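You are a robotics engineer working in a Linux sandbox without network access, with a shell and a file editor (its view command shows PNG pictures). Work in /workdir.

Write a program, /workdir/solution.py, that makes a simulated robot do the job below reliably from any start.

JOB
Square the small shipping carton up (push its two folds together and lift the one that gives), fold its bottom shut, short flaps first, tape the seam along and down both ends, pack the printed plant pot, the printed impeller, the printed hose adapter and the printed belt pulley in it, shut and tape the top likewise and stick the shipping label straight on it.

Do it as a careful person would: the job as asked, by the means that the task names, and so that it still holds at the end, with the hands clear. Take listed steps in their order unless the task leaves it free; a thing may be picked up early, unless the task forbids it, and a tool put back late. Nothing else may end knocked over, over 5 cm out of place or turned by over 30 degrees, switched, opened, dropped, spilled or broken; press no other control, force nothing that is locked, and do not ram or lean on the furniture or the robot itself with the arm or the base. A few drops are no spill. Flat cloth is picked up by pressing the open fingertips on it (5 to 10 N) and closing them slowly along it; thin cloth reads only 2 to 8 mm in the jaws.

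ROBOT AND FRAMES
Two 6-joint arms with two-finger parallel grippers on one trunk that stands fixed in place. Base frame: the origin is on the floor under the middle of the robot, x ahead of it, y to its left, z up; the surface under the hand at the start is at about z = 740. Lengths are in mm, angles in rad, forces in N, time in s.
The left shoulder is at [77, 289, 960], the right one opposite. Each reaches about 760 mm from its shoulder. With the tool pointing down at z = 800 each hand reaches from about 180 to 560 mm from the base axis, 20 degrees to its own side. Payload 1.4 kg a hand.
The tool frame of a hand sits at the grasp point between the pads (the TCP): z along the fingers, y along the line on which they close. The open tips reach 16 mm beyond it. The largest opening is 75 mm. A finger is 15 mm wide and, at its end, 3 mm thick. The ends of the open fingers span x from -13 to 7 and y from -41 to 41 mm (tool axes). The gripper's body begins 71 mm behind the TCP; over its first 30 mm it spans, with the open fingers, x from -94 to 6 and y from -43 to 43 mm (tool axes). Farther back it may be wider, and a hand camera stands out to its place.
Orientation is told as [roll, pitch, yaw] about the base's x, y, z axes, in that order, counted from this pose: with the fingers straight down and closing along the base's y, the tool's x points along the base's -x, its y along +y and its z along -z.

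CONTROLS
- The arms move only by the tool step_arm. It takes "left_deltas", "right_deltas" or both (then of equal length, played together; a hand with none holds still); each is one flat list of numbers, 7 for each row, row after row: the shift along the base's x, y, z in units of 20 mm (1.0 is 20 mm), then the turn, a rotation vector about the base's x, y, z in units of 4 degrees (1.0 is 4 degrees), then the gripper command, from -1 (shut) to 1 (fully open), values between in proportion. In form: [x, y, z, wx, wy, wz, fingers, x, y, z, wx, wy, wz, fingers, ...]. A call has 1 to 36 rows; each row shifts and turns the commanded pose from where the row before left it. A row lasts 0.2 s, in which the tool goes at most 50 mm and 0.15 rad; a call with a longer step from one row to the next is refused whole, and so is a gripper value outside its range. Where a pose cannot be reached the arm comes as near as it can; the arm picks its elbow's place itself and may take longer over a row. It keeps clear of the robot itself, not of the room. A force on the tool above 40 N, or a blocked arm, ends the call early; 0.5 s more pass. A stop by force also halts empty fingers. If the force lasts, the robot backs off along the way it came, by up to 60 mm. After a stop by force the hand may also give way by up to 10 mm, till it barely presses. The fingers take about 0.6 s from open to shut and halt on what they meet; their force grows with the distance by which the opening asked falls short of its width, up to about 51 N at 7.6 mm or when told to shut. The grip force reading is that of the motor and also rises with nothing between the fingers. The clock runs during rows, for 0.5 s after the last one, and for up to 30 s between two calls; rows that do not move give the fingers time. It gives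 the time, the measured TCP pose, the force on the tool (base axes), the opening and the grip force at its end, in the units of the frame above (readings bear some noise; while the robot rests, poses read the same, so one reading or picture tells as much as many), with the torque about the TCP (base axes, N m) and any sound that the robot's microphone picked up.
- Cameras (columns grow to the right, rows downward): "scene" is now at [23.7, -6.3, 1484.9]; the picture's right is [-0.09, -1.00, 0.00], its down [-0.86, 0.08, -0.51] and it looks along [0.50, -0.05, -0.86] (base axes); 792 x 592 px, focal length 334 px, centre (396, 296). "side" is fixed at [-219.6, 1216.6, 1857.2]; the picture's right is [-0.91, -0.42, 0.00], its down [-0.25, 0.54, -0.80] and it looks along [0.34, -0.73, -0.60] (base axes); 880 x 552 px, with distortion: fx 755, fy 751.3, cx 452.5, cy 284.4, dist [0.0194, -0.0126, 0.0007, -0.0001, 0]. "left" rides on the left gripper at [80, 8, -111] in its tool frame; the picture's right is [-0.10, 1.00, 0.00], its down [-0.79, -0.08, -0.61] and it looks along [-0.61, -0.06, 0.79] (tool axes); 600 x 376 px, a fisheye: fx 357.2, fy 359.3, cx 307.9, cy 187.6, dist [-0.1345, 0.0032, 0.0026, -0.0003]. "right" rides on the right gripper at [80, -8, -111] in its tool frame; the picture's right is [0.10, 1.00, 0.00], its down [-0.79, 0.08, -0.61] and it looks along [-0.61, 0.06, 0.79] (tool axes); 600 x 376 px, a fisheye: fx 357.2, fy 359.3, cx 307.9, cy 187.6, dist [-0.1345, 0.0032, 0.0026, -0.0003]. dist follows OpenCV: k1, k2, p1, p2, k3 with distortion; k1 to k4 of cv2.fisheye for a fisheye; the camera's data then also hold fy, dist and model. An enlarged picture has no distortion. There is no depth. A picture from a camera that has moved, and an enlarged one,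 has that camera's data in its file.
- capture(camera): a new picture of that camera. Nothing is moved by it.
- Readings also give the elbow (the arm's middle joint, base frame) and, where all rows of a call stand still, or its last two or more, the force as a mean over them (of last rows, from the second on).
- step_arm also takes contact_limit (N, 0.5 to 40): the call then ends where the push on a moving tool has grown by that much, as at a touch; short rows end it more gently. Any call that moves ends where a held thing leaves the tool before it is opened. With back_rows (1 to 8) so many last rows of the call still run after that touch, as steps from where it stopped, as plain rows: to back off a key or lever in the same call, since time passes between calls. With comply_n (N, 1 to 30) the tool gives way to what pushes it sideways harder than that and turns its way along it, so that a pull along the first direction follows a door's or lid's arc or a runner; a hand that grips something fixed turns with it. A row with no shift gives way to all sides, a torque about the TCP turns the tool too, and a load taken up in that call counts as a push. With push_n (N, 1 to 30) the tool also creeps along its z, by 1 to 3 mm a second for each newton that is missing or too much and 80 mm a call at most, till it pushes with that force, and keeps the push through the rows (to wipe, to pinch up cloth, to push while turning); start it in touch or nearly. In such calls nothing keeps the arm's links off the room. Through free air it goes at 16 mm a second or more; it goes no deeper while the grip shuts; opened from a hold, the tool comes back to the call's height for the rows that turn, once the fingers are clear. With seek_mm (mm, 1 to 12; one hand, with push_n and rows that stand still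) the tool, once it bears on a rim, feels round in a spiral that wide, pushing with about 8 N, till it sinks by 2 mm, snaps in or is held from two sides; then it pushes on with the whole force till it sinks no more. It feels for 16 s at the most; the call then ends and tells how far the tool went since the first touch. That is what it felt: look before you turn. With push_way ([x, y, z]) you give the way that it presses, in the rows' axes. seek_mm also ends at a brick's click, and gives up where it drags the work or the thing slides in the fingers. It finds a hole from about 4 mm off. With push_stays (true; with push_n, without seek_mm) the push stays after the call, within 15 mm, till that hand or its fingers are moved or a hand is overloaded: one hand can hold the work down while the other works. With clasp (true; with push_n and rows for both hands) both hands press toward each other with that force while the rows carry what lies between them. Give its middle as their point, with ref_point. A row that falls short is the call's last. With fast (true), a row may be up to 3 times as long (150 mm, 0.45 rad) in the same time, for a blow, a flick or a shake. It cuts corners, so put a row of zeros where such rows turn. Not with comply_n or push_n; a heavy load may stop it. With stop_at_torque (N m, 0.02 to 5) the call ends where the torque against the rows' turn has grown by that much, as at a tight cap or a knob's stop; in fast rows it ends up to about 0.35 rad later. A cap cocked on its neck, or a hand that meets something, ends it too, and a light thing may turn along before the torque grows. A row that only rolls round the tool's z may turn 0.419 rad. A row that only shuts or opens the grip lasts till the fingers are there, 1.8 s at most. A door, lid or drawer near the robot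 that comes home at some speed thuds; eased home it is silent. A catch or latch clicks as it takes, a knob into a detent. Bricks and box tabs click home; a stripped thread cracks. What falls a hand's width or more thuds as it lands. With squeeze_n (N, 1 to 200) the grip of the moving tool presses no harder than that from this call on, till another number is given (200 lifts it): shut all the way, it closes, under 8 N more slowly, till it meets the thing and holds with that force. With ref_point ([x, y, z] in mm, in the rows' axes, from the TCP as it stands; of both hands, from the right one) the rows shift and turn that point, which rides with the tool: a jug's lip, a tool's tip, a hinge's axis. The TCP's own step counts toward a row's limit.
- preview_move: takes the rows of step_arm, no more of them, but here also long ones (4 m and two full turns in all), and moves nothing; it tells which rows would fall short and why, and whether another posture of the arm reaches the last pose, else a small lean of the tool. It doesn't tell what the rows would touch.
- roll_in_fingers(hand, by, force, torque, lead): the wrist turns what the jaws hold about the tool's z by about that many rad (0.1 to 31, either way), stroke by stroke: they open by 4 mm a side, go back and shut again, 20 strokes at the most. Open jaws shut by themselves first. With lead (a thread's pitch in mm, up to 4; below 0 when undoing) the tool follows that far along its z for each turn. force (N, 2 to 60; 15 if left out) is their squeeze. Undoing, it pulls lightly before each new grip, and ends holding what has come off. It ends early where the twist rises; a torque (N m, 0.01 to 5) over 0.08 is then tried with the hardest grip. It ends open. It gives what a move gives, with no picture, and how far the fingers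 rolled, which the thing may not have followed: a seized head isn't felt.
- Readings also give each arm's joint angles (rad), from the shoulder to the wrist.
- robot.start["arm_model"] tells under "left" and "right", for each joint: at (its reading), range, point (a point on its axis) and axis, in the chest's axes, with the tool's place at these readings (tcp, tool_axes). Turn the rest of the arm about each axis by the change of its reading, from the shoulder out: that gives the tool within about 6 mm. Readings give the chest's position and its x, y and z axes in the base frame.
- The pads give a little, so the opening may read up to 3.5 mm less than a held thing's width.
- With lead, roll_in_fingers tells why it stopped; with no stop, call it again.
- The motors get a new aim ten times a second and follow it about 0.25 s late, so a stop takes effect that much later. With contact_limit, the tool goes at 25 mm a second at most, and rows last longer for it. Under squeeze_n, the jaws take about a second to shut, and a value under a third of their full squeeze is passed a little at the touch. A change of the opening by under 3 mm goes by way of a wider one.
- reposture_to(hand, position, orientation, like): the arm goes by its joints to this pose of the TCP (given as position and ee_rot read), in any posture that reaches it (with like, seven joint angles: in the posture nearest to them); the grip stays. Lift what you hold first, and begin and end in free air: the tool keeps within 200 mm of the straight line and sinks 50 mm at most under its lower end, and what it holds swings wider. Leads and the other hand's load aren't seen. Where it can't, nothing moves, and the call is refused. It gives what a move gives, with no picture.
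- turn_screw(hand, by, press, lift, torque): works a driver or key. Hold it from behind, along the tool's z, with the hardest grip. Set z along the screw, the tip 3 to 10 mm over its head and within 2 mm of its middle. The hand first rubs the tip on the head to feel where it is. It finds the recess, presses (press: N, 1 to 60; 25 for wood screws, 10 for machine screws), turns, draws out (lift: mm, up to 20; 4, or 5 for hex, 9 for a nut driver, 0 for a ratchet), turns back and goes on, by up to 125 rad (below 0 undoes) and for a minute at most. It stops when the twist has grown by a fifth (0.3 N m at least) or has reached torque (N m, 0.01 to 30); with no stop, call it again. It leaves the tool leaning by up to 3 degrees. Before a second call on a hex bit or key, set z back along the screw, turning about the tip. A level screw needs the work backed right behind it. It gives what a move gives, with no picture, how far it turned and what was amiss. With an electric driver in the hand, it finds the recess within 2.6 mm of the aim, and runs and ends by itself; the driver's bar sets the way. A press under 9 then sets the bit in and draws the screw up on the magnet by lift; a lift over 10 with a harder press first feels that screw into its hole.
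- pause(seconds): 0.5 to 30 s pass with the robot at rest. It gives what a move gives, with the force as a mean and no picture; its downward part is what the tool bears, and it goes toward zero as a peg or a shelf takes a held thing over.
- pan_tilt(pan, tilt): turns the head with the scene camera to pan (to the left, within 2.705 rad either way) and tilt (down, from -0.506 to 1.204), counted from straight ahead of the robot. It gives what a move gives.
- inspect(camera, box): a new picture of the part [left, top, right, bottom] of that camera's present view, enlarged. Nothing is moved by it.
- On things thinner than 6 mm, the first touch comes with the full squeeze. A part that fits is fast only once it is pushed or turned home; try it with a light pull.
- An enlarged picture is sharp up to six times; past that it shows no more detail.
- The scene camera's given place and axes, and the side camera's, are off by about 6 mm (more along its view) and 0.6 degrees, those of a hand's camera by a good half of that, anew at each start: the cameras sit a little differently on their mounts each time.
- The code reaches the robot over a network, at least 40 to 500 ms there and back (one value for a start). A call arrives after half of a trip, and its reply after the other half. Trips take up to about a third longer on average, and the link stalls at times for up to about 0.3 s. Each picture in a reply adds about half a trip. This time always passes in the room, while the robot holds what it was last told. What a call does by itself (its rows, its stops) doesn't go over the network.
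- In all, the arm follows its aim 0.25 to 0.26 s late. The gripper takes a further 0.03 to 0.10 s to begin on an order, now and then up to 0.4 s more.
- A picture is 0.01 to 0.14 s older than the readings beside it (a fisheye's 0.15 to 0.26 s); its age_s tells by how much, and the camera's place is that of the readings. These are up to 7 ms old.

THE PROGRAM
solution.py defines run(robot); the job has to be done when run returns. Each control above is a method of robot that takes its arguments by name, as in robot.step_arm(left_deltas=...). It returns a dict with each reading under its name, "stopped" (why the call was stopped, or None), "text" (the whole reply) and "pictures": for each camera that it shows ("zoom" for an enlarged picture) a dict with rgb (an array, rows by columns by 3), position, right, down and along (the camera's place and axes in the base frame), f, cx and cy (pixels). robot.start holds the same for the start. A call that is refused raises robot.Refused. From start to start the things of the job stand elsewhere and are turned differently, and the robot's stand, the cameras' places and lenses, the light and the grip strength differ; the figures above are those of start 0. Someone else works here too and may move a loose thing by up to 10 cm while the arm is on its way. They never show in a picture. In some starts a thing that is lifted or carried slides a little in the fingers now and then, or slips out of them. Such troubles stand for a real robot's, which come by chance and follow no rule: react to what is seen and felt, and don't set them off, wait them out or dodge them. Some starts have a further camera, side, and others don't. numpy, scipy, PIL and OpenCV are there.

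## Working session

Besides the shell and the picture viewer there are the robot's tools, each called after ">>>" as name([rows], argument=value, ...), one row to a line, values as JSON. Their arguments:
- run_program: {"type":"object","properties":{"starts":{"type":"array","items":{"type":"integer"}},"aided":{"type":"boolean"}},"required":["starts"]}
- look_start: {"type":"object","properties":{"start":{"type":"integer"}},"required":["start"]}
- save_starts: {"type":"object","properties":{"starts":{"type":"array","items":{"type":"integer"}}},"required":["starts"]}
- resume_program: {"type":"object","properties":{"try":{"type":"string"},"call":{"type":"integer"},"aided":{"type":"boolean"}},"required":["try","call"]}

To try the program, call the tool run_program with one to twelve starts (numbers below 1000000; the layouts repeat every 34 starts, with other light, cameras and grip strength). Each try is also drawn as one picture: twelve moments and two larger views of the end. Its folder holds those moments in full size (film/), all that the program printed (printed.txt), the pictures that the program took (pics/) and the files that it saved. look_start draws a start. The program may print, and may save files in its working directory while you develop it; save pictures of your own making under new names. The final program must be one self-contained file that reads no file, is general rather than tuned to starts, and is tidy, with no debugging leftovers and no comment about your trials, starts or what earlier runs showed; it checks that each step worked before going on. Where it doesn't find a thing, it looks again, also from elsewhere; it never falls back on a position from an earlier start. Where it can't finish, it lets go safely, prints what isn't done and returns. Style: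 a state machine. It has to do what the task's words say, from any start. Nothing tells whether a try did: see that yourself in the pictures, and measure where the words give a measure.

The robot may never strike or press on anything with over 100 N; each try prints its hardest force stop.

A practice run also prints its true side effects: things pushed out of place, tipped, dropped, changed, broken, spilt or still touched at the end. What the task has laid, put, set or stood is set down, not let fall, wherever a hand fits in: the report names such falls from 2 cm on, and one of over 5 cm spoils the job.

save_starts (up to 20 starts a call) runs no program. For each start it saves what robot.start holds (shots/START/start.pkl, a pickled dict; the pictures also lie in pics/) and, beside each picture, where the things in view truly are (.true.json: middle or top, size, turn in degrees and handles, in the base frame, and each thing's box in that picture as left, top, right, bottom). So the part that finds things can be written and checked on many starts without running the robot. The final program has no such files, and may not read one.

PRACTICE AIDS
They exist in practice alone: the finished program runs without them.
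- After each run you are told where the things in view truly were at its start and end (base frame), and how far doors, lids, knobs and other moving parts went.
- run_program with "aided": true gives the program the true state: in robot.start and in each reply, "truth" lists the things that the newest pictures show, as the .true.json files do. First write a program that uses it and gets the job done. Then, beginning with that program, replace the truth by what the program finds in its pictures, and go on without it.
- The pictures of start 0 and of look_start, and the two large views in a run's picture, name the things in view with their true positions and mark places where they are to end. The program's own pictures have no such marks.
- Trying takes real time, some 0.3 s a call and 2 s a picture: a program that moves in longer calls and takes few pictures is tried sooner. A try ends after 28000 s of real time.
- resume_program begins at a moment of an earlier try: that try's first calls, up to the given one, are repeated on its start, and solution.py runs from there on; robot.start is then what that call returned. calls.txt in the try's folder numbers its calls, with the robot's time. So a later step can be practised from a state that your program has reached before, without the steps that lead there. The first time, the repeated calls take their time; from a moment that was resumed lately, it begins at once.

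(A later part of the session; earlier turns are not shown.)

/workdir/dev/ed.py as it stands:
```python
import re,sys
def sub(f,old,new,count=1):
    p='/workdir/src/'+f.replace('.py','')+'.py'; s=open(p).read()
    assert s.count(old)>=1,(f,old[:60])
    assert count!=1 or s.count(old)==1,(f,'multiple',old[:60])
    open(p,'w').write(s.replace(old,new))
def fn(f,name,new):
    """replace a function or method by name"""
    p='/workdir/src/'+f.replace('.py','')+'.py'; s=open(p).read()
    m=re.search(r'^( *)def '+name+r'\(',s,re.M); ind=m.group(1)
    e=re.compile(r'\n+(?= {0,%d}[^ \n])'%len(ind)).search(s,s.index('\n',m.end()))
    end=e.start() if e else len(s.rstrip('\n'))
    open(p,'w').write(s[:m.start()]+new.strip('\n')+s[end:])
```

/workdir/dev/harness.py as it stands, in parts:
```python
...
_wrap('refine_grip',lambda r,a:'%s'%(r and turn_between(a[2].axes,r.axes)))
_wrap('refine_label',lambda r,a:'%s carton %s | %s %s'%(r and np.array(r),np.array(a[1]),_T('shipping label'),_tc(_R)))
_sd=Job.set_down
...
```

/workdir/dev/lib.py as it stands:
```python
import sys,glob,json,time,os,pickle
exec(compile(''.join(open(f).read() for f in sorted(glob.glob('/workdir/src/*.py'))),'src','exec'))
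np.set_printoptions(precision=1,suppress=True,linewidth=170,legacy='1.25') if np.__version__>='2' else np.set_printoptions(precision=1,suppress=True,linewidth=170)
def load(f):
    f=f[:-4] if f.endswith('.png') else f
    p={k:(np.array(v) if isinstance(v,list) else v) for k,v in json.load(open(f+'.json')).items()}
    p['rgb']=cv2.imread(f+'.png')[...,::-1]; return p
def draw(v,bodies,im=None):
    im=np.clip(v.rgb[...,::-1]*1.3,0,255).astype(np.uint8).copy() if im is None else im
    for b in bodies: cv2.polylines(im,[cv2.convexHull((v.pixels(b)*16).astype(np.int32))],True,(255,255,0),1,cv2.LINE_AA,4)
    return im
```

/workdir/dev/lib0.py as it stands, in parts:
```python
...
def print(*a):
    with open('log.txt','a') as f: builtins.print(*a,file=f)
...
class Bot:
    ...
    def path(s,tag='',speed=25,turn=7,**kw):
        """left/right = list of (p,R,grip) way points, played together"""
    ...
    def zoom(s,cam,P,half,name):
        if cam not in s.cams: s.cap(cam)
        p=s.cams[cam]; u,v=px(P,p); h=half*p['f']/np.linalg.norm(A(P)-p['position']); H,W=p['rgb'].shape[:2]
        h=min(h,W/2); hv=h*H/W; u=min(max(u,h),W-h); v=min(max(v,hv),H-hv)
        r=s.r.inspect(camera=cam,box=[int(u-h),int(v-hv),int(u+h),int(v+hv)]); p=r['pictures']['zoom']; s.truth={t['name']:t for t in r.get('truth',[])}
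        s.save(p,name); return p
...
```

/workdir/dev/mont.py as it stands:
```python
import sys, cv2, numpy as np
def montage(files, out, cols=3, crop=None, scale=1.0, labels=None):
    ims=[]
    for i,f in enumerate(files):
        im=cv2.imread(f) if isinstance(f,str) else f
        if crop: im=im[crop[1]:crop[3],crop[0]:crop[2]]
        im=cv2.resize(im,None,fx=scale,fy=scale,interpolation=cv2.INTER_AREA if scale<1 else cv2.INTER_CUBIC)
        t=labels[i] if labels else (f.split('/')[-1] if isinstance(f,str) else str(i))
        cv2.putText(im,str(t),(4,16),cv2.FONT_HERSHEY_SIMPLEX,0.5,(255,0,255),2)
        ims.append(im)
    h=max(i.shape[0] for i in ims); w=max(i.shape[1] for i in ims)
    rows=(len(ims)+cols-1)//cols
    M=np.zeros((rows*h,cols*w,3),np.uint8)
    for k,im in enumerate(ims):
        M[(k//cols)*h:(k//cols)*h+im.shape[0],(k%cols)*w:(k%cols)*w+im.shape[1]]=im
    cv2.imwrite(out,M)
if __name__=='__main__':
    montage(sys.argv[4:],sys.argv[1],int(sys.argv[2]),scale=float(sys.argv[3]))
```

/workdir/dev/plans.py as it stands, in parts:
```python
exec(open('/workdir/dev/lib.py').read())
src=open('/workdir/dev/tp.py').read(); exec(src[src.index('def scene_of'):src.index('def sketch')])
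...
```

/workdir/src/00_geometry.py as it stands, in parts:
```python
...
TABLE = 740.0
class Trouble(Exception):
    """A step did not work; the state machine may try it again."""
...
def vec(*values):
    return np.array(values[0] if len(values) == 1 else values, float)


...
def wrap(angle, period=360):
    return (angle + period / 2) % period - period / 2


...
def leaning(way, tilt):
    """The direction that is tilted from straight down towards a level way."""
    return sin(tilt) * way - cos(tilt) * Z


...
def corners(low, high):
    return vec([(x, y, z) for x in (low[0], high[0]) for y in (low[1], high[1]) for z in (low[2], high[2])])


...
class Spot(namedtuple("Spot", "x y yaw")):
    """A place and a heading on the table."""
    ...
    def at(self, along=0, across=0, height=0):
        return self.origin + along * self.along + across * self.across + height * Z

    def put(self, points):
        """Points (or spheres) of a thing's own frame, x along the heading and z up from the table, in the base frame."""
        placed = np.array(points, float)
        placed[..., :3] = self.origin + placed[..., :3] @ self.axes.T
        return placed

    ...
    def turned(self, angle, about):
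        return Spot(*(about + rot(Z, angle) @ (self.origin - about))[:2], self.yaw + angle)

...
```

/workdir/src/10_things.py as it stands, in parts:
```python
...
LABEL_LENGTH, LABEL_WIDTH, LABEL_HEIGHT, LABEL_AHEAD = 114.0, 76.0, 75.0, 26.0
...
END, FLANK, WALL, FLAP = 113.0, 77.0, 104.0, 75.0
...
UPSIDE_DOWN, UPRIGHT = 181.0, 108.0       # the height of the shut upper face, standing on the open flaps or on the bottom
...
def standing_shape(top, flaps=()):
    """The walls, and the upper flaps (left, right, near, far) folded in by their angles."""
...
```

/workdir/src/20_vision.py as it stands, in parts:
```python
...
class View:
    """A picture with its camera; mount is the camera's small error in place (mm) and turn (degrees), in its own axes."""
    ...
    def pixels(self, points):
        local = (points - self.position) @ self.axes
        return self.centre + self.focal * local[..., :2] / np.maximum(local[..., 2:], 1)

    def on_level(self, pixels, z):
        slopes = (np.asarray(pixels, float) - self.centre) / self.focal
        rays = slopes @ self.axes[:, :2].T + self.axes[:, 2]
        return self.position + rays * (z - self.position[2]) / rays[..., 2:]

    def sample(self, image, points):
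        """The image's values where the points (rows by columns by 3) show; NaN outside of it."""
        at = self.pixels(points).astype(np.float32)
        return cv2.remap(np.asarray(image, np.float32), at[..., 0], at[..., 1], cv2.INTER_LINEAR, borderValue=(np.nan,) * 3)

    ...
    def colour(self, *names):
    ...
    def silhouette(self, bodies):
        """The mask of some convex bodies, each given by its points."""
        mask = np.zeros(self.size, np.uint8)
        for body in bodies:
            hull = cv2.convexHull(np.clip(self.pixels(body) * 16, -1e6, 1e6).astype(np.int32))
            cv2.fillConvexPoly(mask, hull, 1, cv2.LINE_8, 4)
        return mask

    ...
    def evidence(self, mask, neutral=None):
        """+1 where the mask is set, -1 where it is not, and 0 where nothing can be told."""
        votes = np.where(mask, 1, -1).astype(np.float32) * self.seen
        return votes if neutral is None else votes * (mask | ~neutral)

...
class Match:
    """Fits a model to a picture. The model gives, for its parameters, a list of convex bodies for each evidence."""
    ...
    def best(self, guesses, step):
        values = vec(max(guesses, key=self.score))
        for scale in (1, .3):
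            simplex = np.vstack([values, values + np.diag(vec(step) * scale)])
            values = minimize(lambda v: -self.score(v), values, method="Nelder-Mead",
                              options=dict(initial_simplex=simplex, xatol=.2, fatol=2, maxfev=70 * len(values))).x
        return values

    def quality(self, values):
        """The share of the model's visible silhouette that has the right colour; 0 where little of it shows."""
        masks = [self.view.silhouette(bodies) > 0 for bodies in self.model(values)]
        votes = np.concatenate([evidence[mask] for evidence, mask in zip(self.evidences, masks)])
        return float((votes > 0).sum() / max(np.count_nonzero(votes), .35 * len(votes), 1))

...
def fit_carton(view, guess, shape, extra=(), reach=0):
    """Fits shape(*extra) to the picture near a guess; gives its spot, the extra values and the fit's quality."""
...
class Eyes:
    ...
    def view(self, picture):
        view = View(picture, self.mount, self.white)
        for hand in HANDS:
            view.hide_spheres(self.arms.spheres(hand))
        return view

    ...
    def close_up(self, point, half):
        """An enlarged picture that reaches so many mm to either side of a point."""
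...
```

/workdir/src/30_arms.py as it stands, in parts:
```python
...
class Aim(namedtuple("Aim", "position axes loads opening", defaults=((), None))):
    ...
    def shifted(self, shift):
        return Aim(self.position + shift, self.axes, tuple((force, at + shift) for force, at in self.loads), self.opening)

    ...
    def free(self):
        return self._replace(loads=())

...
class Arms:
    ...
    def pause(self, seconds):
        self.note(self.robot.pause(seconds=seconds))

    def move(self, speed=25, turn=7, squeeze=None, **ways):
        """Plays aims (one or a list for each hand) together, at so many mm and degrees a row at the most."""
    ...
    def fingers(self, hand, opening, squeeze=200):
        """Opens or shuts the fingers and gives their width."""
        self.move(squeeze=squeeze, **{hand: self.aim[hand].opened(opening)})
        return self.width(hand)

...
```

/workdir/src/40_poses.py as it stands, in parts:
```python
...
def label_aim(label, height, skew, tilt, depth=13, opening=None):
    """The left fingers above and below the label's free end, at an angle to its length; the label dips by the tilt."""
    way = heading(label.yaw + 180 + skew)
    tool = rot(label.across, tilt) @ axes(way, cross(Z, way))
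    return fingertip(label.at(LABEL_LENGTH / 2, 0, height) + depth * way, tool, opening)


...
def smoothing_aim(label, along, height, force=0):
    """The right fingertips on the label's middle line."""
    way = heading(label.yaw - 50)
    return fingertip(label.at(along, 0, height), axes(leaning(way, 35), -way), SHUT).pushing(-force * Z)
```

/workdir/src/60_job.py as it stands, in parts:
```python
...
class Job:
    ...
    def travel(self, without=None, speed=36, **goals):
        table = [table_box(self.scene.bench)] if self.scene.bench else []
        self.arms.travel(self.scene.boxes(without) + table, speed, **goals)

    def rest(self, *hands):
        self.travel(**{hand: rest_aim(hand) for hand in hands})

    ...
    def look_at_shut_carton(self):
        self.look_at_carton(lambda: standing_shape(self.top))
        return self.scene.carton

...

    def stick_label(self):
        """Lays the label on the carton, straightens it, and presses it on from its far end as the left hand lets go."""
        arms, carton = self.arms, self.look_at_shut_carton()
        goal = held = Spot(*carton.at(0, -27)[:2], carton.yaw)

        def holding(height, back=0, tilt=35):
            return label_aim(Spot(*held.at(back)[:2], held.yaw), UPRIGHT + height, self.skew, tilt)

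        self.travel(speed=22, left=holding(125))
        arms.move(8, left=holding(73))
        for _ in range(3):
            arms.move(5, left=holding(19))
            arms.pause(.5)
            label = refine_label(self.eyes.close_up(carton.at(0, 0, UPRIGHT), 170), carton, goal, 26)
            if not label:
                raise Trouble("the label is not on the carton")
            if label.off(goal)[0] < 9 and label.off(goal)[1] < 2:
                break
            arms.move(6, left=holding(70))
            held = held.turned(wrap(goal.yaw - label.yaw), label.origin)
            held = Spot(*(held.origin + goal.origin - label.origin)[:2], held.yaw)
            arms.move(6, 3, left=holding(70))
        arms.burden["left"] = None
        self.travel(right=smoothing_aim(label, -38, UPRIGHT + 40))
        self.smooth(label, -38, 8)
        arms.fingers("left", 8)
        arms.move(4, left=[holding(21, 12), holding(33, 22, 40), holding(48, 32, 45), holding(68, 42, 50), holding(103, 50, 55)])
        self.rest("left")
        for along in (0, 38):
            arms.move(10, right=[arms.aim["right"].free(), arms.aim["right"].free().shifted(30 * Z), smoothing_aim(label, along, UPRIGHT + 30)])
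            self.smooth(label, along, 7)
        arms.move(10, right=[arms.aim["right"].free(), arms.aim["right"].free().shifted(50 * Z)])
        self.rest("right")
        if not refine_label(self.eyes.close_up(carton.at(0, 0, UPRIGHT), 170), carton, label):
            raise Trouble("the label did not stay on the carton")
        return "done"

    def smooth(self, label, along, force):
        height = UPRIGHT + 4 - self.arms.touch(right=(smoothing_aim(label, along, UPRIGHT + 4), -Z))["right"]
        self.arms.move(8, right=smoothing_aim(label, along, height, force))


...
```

>>> resume_program(try="runs/062_start0", call=430, aided=true)

```text
start 0: the program ran to its end; ended at 942 s after 11 calls; force stops 0; side effects: order label is still touched; picture: runs/063_start0/film.png
truly, at the start (base frame, mm): small shipping carton middle [407.0, -21.0, 742.0], turned -72.0 degrees; printed plant pot middle [387.0, 366.0, 764.0], turned 66.0 degrees; small shipping carton inside top [364.0, -34.0, 818.0], turned -72.0 degrees; printed impeller middle [389.0, 205.0, 753.0], turned 149.0 degrees; printed hose adapter middle [301.0, -304.0, 759.0], turned -127.0 degrees; printed belt pulley middle [286.0, -426.0, 751.0], turned -105.0 degrees; shipping label middle [524.0, 278.0, 815.0], turned -57.0 degrees; small shipping carton back bottom flap middle [368.0, -191.0, 751.0], turned to 0.0 degrees (shut 90.0, open 0.0); small shipping carton front bottom flap middle [322.0, -48.0, 742.0], turned to 0.0 degrees (shut 90.0, open 0.0); small shipping carton left bottom flap middle [315.0, -13.0, 748.0], turned to 0.0 degrees (shut 90.0, open 0.0); small shipping carton back wall middle [453.0, -163.0, 751.0], turned to 178.0 degrees (shut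 90.0, open 0.0); small shipping carton left wall middle [396.0, 13.0, 748.0], turned to 2.0 degrees (shut 90.0, open 0.0); small shipping carton left top flap middle [477.0, 39.0, 748.0], turned to 0.0 degrees (shut 90.0, open 0.0); small shipping carton back top flap middle [537.0, -136.0, 751.0], turned to 0.0 degrees (shut 90.0, open 0.0); small shipping carton front top flap middle [491.0, 7.0, 742.0], turned to 0.0 degrees (shut 90.0, open 0.0); label feeder middle [546.0, 292.0, 777.0], turned -57.0 degrees
truly, at the end (base frame, mm): small shipping carton middle [482.0, -2.0, 792.0], turned -43.0 degrees; printed plant pot middle [414.0, -78.0, 767.0], turned 25.0 degrees; small shipping carton inside top [429.0, -58.0, 748.0], turned -43.0 degrees; printed impeller middle [482.0, -90.0, 760.0], turned 39.0 degrees; printed hose adapter middle [416.0, -15.0, 766.0], turned 30.0 degrees; printed belt pulley middle [367.0, -23.0, 758.0], turned 88.0 degrees; shipping label middle [436.0, -90.0, 870.0], turned -133.0 degrees; small shipping carton back top flap middle [404.0, -87.0, 843.0], turned to 90.7 degrees (shut 90.0, open 0.0); small shipping carton front top flap middle [455.0, -29.0, 843.0], turned to 90.6 degrees (shut 90.0, open 0.0); small shipping carton right top flap middle [483.0, -109.0, 834.0], turned to 97.3 degrees (shut 90.0, open 0.0); small shipping carton left top flap middle [376.0, -7.0, 835.0], turned to 95.8 degrees (shut 90.0, open 0.0); small shipping carton back wall middle [377.0, -115.0, 792.0], turned to 90.5 degrees (shut 90.0, open 0.0); small shipping carton right wall middle [511.0, -135.0, 792.0], turned to 89.5 degrees (shut 90.0, open 0.0); small shipping carton back bottom flap middle [404.0, -87.0, 742.0], turned to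 90.0 degrees (shut 90.0, open 0.0); small shipping carton left wall middle [348.0, 18.0, 792.0], turned to 89.5 degrees (shut 90.0, open 0.0); small shipping carton front bottom flap middle [456.0, -29.0, 742.0], turned to 90.0 degrees (shut 90.0, open 0.0)
truly, parts that move: small shipping carton back bottom flap turns from 90 (shut) to 0 (open) degrees: 0 at the start, 0 to 90.2 on the way, 90 at the end; small shipping carton front bottom flap turns from 90 (shut) to 0 (open) degrees: 0 at the start, 0 to 90.3 on the way, 90 at the end; small shipping carton left bottom flap turns from 90 (shut) to 0 (open) degrees: 0 at the start, 0 to 90.3 on the way, 89.7 at the end; small shipping carton back wall turns from 90 (shut) to 0 (open) degrees: 178 at the start, 90.5 to 178 on the way, 90.5 at the end; small shipping carton left wall turns from 90 (shut) to 0 (open) degrees: 2 at the start, 2 to 89.5 on the way, 89.5 at the end; small shipping carton left top flap turns from 90 (shut) to 0 (open) degrees: 0 at the start, -8.6 to 156 on the way, 95.8 at the end; small shipping carton back top flap turns from 90 (shut) to 0 (open) degrees: 0 at the start, 0 to 91 on the way, 90.7 at the end; small shipping carton front top flap turns from 90 (shut) to 0 (open) degrees: 0 at the start, -0.3 to 90.7 on the way, 90.6 at the end
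```

```bash
cd /workdir; ./lg 063 start0 | tail -25 | cut -c1-190; ls runs/063_start0/pics; python3 dev/mont.py view/a.png 3 0.6 $(ls runs/063_start0/pics/*zoom.png | tail -3)
```

```text
=== /workdir/runs/063_start0
resumed /workdir/runs/062_start0/snap_430_stick_label.pkl 0.4 stick_label
== stick_label call 430
   > fit_carton #431 460,-75,137 [] q0.98 | C 513,-19,792 y-43.0 t90 in 460,-75,748 bt=90 fb=90 ft=90 lb=89 lt=96 lw=89
#432 927s stick_labe:538 tra |l 411,-60,968 e2,5,-5 F2,-1,-1 w0.2
#433 929s stick_labe:539 sti |l 410,-64,924 e1,1,3 F0,1,2 w0.2
#434 932s stick_labe:541 sti |l 409,-63,869 e0,2,2 F0,0,1 w0.2
   > refine_label #436 [437.4 -78.8 136.1] carton [459.7 -75.  136.8] | 444,-83,857 y-134.0 t3 C 513,-19,792 y-43.0 t90 in 460,-75,748 bb=90 bt=90 bw=90 fb=90 ft=90 lb=89 lt=96 lw=89 rt=97
#437 936s stick_labe:548 sti |l 405,-59,906 e-4,6,-12 F2,-1,-3 w0.2
#438 937s stick_labe:551 sti |l 407,-74,906 e-6,7,-12 F-2,3,-1 w0.2
#439 940s stick_labe:541 sti |l 421,-91,895 e9,-10,28 F0,1,3 w0.2
   > refine_label #441 None carton [459.7 -75.  136.8] | 436,-90,870 y-133.0 t126 C 482,-2,792 y-43.0 t90 in 429,-58,748 bb=90 bt=90 bw=90 fb=90 ft=90 lt=95 lw=89 rt=97 rw=89
== EXC Traceback (most recent call last):
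<run_path>.Trouble: the label is not on the carton

499_zoom.json
499_zoom.png
504_zoom.json
504_zoom.png
509_zoom.json
509_zoom.png
```

View /workdir/view/a.png

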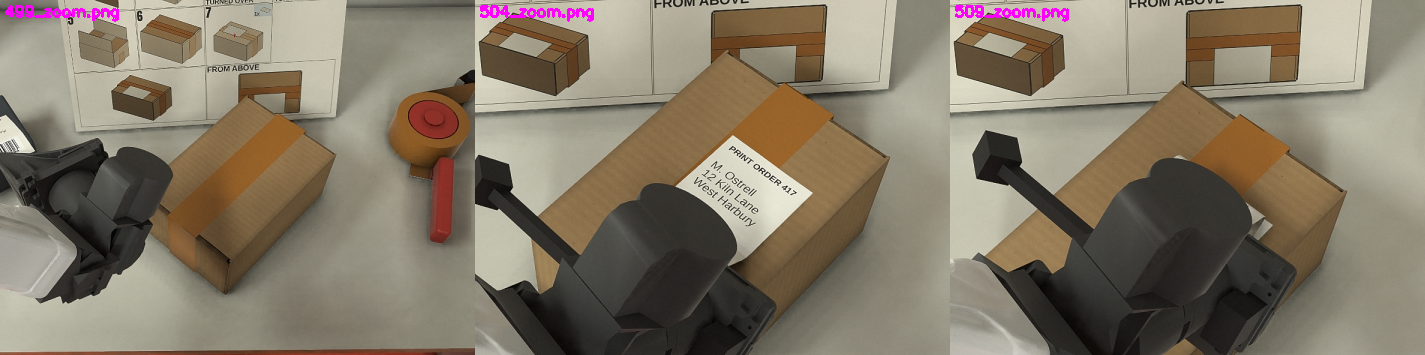

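```bash
cd /workdir && cat > /tmp/e.py <<'E'
import sys; sys.path.insert(0,'/workdir/dev')
from ed import *
fn('20_vision','refine_label','''
def refine_label(view, carton, label, height=1, dip=0):
    """The label's spot, seen against the carton's top, or None where it is not about there.

    Its free end is so high over that top; from there it dips by an angle and sags further.
    """
    def model(v):
        angles = dip + (v[3] * vec(0, .4, .75, .95, 1) if dip else np.zeros(5))
        line = (LABEL_LENGTH / 2, 0, UPRIGHT + height) + np.cumsum([0 * X] + [leaning(-X, 90 - angle) for angle in angles], 0) * LABEL_LENGTH / 5
        edges = Spot(*v[:3]).put(line[:, None] + LABEL_WIDTH / 2 * vec(Y, -Y))
        return [[np.vstack(pair) for pair in zip(edges, edges[1:])]]

    view.seen = view.silhouette([carton.put(corners((4 - END, 4 - FLANK, UPRIGHT), (END - 4, FLANK - 4, UPRIGHT)))])
    match = Match(view, model, view.evidence(view.colour("paper"), view.colour("black", "slate", "grey")))
    values = match.best([(label.x + x, label.y + y, label.yaw, 15) for x in (-20, 0, 20) for y in (-20, 0, 20)], (6, 6, 5, 8))
    return Spot(*values[:3]) if match.quality(values) > .8 else None
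''')
fn('60_job','stick_label','''
    def stick_label(self):
        """Checks how the label hangs, lays it on the carton, and presses it on from its far end as the left hand lets go."""
        arms, carton = self.arms, self.look_at_shut_carton()

        def holding(spot, height, back=0, tilt=35):
            return label_aim(Spot(*spot.at(back)[:2], spot.yaw), UPRIGHT + height, self.skew, tilt)

        shown = Spot(*self.eyes.camera.on_level(self.eyes.camera.pixels(carton.at(0, 0, UPRIGHT)), TABLE + UPRIGHT + 65)[:2], carton.yaw)
        self.travel(speed=22, left=holding(shown, 85, 0, 5))
        arms.pause(1.5)
        seen = refine_label(self.eyes.close_up(carton.at(0, 0, UPRIGHT), 170), carton, shown, 86, 5)
        if not seen:
            raise Trouble("the label is not in the hand")
        goal = Spot(*carton.at(0, -18)[:2], carton.yaw)
        askew = wrap(seen.yaw - shown.yaw)
        held = Spot(*(goal.origin + shown.origin - seen.origin)[:2], goal.yaw).turned(np.clip(askew, -1.5, 1.5) - askew, goal.origin)
        arms.move(10, 4, left=[holding(held, 110, 0, 20), holding(held, 100)])
        arms.move(5, left=holding(held, 19))
        arms.burden["left"] = None
        label = refine_label(self.eyes.close_up(carton.at(0, 0, UPRIGHT), 170), carton, goal) or goal
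        self.travel(right=smoothing_aim(label, -38, UPRIGHT + 40))
        self.smooth(label, -38, 8)
        arms.fingers("left", 8)
        arms.move(4, left=[holding(held, *stage) for stage in ((21, 12), (33, 22, 40), (48, 32, 45), (68, 42, 50), (103, 50, 55))])
        self.rest("left")
        for along in (0, 38):
            arms.move(10, right=[arms.aim["right"].free(), arms.aim["right"].free().shifted(30 * Z), smoothing_aim(label, along, UPRIGHT + 30)])
            self.smooth(label, along, 7)
        arms.move(10, right=[arms.aim["right"].free(), arms.aim["right"].free().shifted(50 * Z)])
        self.rest("right")
        if not refine_label(self.eyes.close_up(carton.at(0, 0, UPRIGHT), 170), carton, label):
            raise Trouble("the label did not stay on the carton")
        return "done"
''')
E
python3 /tmp/e.py; sed -i "s/'%s carton %s | %s %s'%(r and np.array(r),np.array(a\[1\])/'%s from %s | %s %s'%(r and np.array(r),np.array(a[2])/" dev/harness.py; ./mk none ""
```

```text
03:06:54
```

>>> resume_program(try="runs/062_start0", call=430, aided=true)

```text
start 0: the program ran to its end; ended at 979 s after 25 calls; force stops 0; side effects: none; picture: runs/064_start0/film.png
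truly, at the start (base frame, mm): small shipping carton middle [407.0, -21.0, 742.0], turned -72.0 degrees; printed plant pot middle [387.0, 366.0, 764.0], turned 66.0 degrees; small shipping carton inside top [364.0, -34.0, 818.0], turned -72.0 degrees; printed impeller middle [389.0, 205.0, 753.0], turned 149.0 degrees; printed hose adapter middle [301.0, -304.0, 759.0], turned -127.0 degrees; printed belt pulley middle [286.0, -426.0, 751.0], turned -105.0 degrees; shipping label middle [524.0, 278.0, 815.0], turned -57.0 degrees; small shipping carton back bottom flap middle [368.0, -191.0, 751.0], turned to 0.0 degrees (shut 90.0, open 0.0); small shipping carton front bottom flap middle [322.0, -48.0, 742.0], turned to 0.0 degrees (shut 90.0, open 0.0); small shipping carton left bottom flap middle [315.0, -13.0, 748.0], turned to 0.0 degrees (shut 90.0, open 0.0); small shipping carton back wall middle [453.0, -163.0, 751.0], turned to 178.0 degrees (shut 90.0, open 0.0); small shipping carton left wall middle [396.0, 13.0, 748.0], turned to 2.0 degrees (shut 90.0, open 0.0); small shipping carton left top flap middle [477.0, 39.0, 748.0], turned to 0.0 degrees (shut 90.0, open 0.0); small shipping carton back top flap middle [537.0, -136.0, 751.0], turned to 0.0 degrees (shut 90.0, open 0.0); small shipping carton front top flap middle [491.0, 7.0, 742.0], turned to 0.0 degrees (shut 90.0, open 0.0); label feeder middle [546.0, 292.0, 777.0], turned -57.0 degrees
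truly, at the end (base frame, mm): small shipping carton middle [514.0, -17.0, 792.0], turned -44.0 degrees; shipping label middle [449.0, -82.0, 845.0], turned -135.0 degrees; small shipping carton back top flap middle [435.0, -101.0, 843.0], turned to 90.7 degrees (shut 90.0, open 0.0)
truly, parts that move: small shipping carton back bottom flap turns from 90 (shut) to 0 (open) degrees: 0 at the start, 0 to 0 on the way, 0 at the end; small shipping carton front bottom flap turns from 90 (shut) to 0 (open) degrees: 0 at the start, 0 to 0 on the way, 0 at the end; small shipping carton left bottom flap turns from 90 (shut) to 0 (open) degrees: 0 at the start, 0 to 89.7 on the way, 89.7 at the end; small shipping carton back wall turns from 90 (shut) to 0 (open) degrees: 178 at the start, 90.5 to 178 on the way, 90.5 at the end; small shipping carton left wall turns from 90 (shut) to 0 (open) degrees: 2 at the start, 2 to 89.5 on the way, 89.5 at the end; small shipping carton left top flap turns from 90 (shut) to 0 (open) degrees: 0 at the start, 0 to 96.5 on the way, 95.5 at the end; small shipping carton back top flap turns from 90 (shut) to 0 (open) degrees: 0 at the start, 0 to 90.8 on the way, 90.7 at the end; small shipping carton front top flap turns from 90 (shut) to 0 (open) degrees: 0 at the start, 0 to 90.7 on the way, 90.6 at the end
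```

```bash
cd /workdir; ./lg 064 start0 | tail -28 | cut -c1-150; python3 dev/mont.py view/a.png 3 0.6 $(ls runs/064_start0/pics/*zoom.png | tail -3)
```

```text
=== /workdir/runs/064_start0
resumed /workdir/runs/063_start0/snap_430_stick_label.pkl 0.0 stick_label
== stick_label call 430
   > fit_carton #431 460,-75,137 [] q0.98 | C 513,-19,792 y-43.0 t90 bt=90 bw=90 ft=90 lb=89 lt=96 lw=89 rt=98 rw=89
#432 928s stick_labe:538 tra |l 382,-37,935 e-1,0,2 F0,-1,2 w0.2
   > refine_label #434 [411.8 -60.  136.7] from [415.  -67.2 136.8] | 415,-58,906 y-134.0 t24 C 513,-19,792 y-43.0 t90 bt=90 bw=90 ft=90 lb=89 lt=96 l
#435 933s stick_labe:546 sti |l 417,-64,945 e-1,1,-3 F-1,1,-1 w0.2
#436 937s stick_labe:547 sti |l 417,-65,867 e-2,0,0 F-1,0,5 w0.2
   > refine_label #437 [444.7 -81.9 135.6] from [447.3 -88.  136.8] | 451,-86,857 y-134.0 t1 C 513,-19,792 y-43.0 t90 bt=90 bw=90 ft=90 lb=89 lt=96 lw
#438 941s stick_labe:550 tra |r 473,-116,888 e1,-8,0 F-10,-2,-2 w0.0
#439 944s smooth:565 tou |r 472,-112,842 e0,-3,0 F1,0,2 w0.0
#440 945s smooth:565 tou |r 473,-111,841 e1,-3,10 F2,0,5 w0.0
#441 946s smooth:566 smo |r 472,-112,841 e1,-3,-1 F1,0,9 w0.0
#442 947s stick_labe:552 fin |l 417,-66,868 e-1,-1,1 F0,1,1 w8.5
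#443 954s stick_labe:553 sti |l 380,-30,946 e-2,1,-5 F-3,6,-3 w8.5
#444 958s stick_labe:554 tra |l 394,300,1219 e0,0,-1 F1,0,1 w8.5
#445 961s stick_labe:556 sti |r 445,-85,872 e1,-3,-6 F5,0,0 w0.0
#446 963s smooth:565 tou |r 445,-84,843 e0,-2,1 F1,-1,1 w0.0
#447 964s smooth:565 tou |r 446,-84,840 e1,-3,8 F1,-1,7 w0.0
#448 965s smooth:566 smo |r 446,-86,840 e2,-4,-1 F2,0,9 w0.0
#449 968s stick_labe:556 sti |r 418,-60,872 e0,-4,-6 F9,2,-1 w0.0
#450 970s smooth:565 tou |r 419,-60,842 e1,-4,0 F-6,-2,1 w0.0
#451 971s smooth:565 tou |r 421,-56,840 e3,-1,8 F0,-1,6 w0.0
#452 973s smooth:566 smo |r 420,-57,840 e3,-2,-1 F2,0,8 w0.0
#453 975s stick_labe:558 sti |r 417,-57,883 e-1,-1,-7 F-1,0,-1 w0.0
#454 979s stick_labe:559 tra |r 396,-301,1216 e2,-1,-4 F0,3,-5 w0.0
   > refine_label #455 [446.2 -80.6 135.3] from [444.7 -81.9 135.6] | 449,-82,845 y-135.0 t1 C 514,-17,792 y-44.0 t90 bt=90
== end done
```

View /workdir/view/a.png

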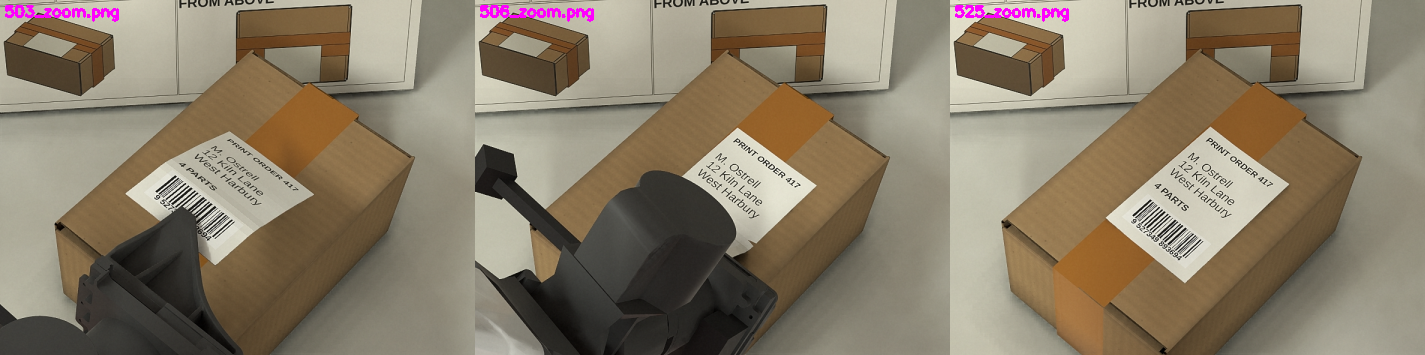

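```bash
cd /workdir && cat > /tmp/t.py <<'E'
exec(open('/workdir/dev/lib.py').read())
m=vec(0.1,-2.,-8.5,0.2,0.,0.4)
np.set_printoptions(precision=2)
for f,c,top in ((sorted(glob.glob('runs/064_start0/pics/*zoom.png'))[0],Spot(459.7,-74.8,136.8),UPRIGHT),):
    v=View(load(f),m); v.white=vec(156,152.7,136.6); v.colour('card'); sat=v.hsv[1]
    g=vec([[(a,b,top-3) for a in range(-105,106,15)] for b in (-50,-10,0,10,50)]); print(v.sample(sat,c.put(g)))
    g=vec([[(END-1,b,top-a) for a in range(10,100,8)] for b in (-50,-10,0,10,50)]); print(v.sample(sat,c.put(g)))
E
python3 /tmp/t.py; ls runs/062_start0/film runs/055_start0/pics | head -60 | tr '\n' ' '
```

```text
runs/055_start0/pics: 167_zoom.json 167_zoom.png 168_scene.json 168_scene.png 169_zoom.json 169_zoom.png 172_zoom.json 172_zoom.png 179_zoom.json 179_zoom.png 187_zoom.json 187_zoom.png 225_zoom.json 225_zoom.png 233_zoom.json 233_zoom.png 241_zoom.json 241_zoom.png 250_zoom.json 250_zoom.png 258_zoom.json 258_zoom.png 262_zoom.json 262_zoom.png 264_scene.json 264_scene.png 267_zoom.json 267_zoom.png 273_zoom.json 273_zoom.png  runs/062_start0/film: 00_571s.png 01_604s.png 02_640s.png 03_685s.png 04_724s.png 05_748s.png 06_748s.png 07_790s.png 08_832s.png 09_868s.png 10_915s.png 11_934s.png Traceback (most recent call last):
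  File "/tmp/t.py", line 5, in <module>
    v=View(load(f),m); v.white=vec(156,152.7,136.6); v.colour('card'); sat=v.hsv[1]
                                                     ~~~~~~~~^^^^^^^^
  File "src", line 335, in colour
cv2.error: OpenCV(4.12.0) /io/opencv/modules/imgproc/src/color.simd_helpers.hpp:94: error: (-2:Unspecified error) in function 'cv::impl::{anonymous}::CvtHelper<VScn, VDcn, VDepth, sizePolicy>::CvtHelper(cv::InputArray, cv::OutputArray, int) [with VScn = cv::impl::{anonymous}::Set<3, 4>; VDcn = cv::impl::{anonymous}::Set<3>; VDepth = cv::impl::{anonymous}::Set<0, 5>; cv::impl::{anonymous}::SizePolicy sizePolicy = cv::impl::<unnamed>::NONE; cv::InputArray = const cv::_InputArray&; cv::OutputArray = const cv::_OutputArray&]'
> Unsupported depth of input image:
>     'VDepth::contains(depth)'
> where
>     'depth' is 6 (CV_64F)
```

```bash
cd /workdir && cat > /tmp/t.py <<'E'
exec(open('/workdir/dev/lib.py').read())
m=vec(0.1,-2.,-8.5,0.2,0.,0.4)
np.set_printoptions(precision=2)
for f,c,top in ((sorted(glob.glob('runs/064_start0/pics/*zoom.png'))[0],Spot(459.7,-74.8,136.8),UPRIGHT),('runs/055_start0/pics/225_zoom.png',Spot(449,-77,136),UPSIDE_DOWN)):
    v=View(load(f),m); v.white=np.float32((156,152.7,136.6)); v.colour('card'); sat=v.hsv[1]
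    if top>150: c=fit_carton(v,c,lambda:standing_shape(top),(),50)[0]; print(c); cv2.imwrite('view/a.png',draw(v,[c.put(b) for b in standing_shape(top)]))
    g=vec([[(a,b,top-3) for a in range(-105,106,15)] for b in (-50,0,50)]); print(v.sample(sat,c.put(g)))
    g=vec([[(END-1,b,top-a) for a in range(10,100,8)] for b in (-50,0,50)]); print(v.sample(sat,c.put(g)))
E
python3 /tmp/t.py
```

```text
[[0.34 0.39 0.39 0.38 0.39 0.38 0.39 0.39 0.39 0.39 0.39 0.39 0.38 0.33 0.03]
 [0.7  0.68 0.69 0.69 0.68 0.68 0.67 0.68 0.67 0.66 0.64 0.63 0.62 0.64 0.65]
 [0.37 0.4  0.39 0.38 0.38 0.38 0.38 0.38 0.39 0.38 0.39 0.39 0.41 0.42 0.37]]
[[0.05 0.06 0.2  0.37 0.38 0.39 0.38 0.38 0.36 0.37 0.36 0.35]
 [0.44 0.45 0.46 0.47 0.48 0.49 0.49 0.49 0.48 0.47 0.45 0.43]
 [0.44 0.44 0.44 0.42 0.42 0.42 0.41 0.41 0.4  0.4  0.39 0.35]]
Spot(x=456.91868821620795, y=-70.03107338450073, yaw=138.5558269525884)
[[0.35 0.39 0.4  0.4  0.41 0.4  0.39 0.4  0.39 0.39 0.39 0.38 0.37 0.38 0.37]
 [0.66 0.66 0.66 0.66 0.66 0.65 0.64 0.64 0.65 0.66 0.66 0.66 0.66 0.67 0.68]
 [0.38 0.39 0.39 0.39 0.4  0.4  0.39 0.39 0.4  0.4  0.41 0.41 0.4  0.4  0.39]]
[[0.34 0.37 0.38 0.39 0.39 0.39 0.39 0.38 0.38 0.38 0.37 0.37]
 [0.66 0.55 0.54 0.54 0.55 0.55 0.55 0.55 0.46 0.39 0.39 0.39]
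 [0.37 0.38 0.4  0.4  0.4  0.4  0.4  0.4  0.4  0.4  0.39 0.4 ]]
```

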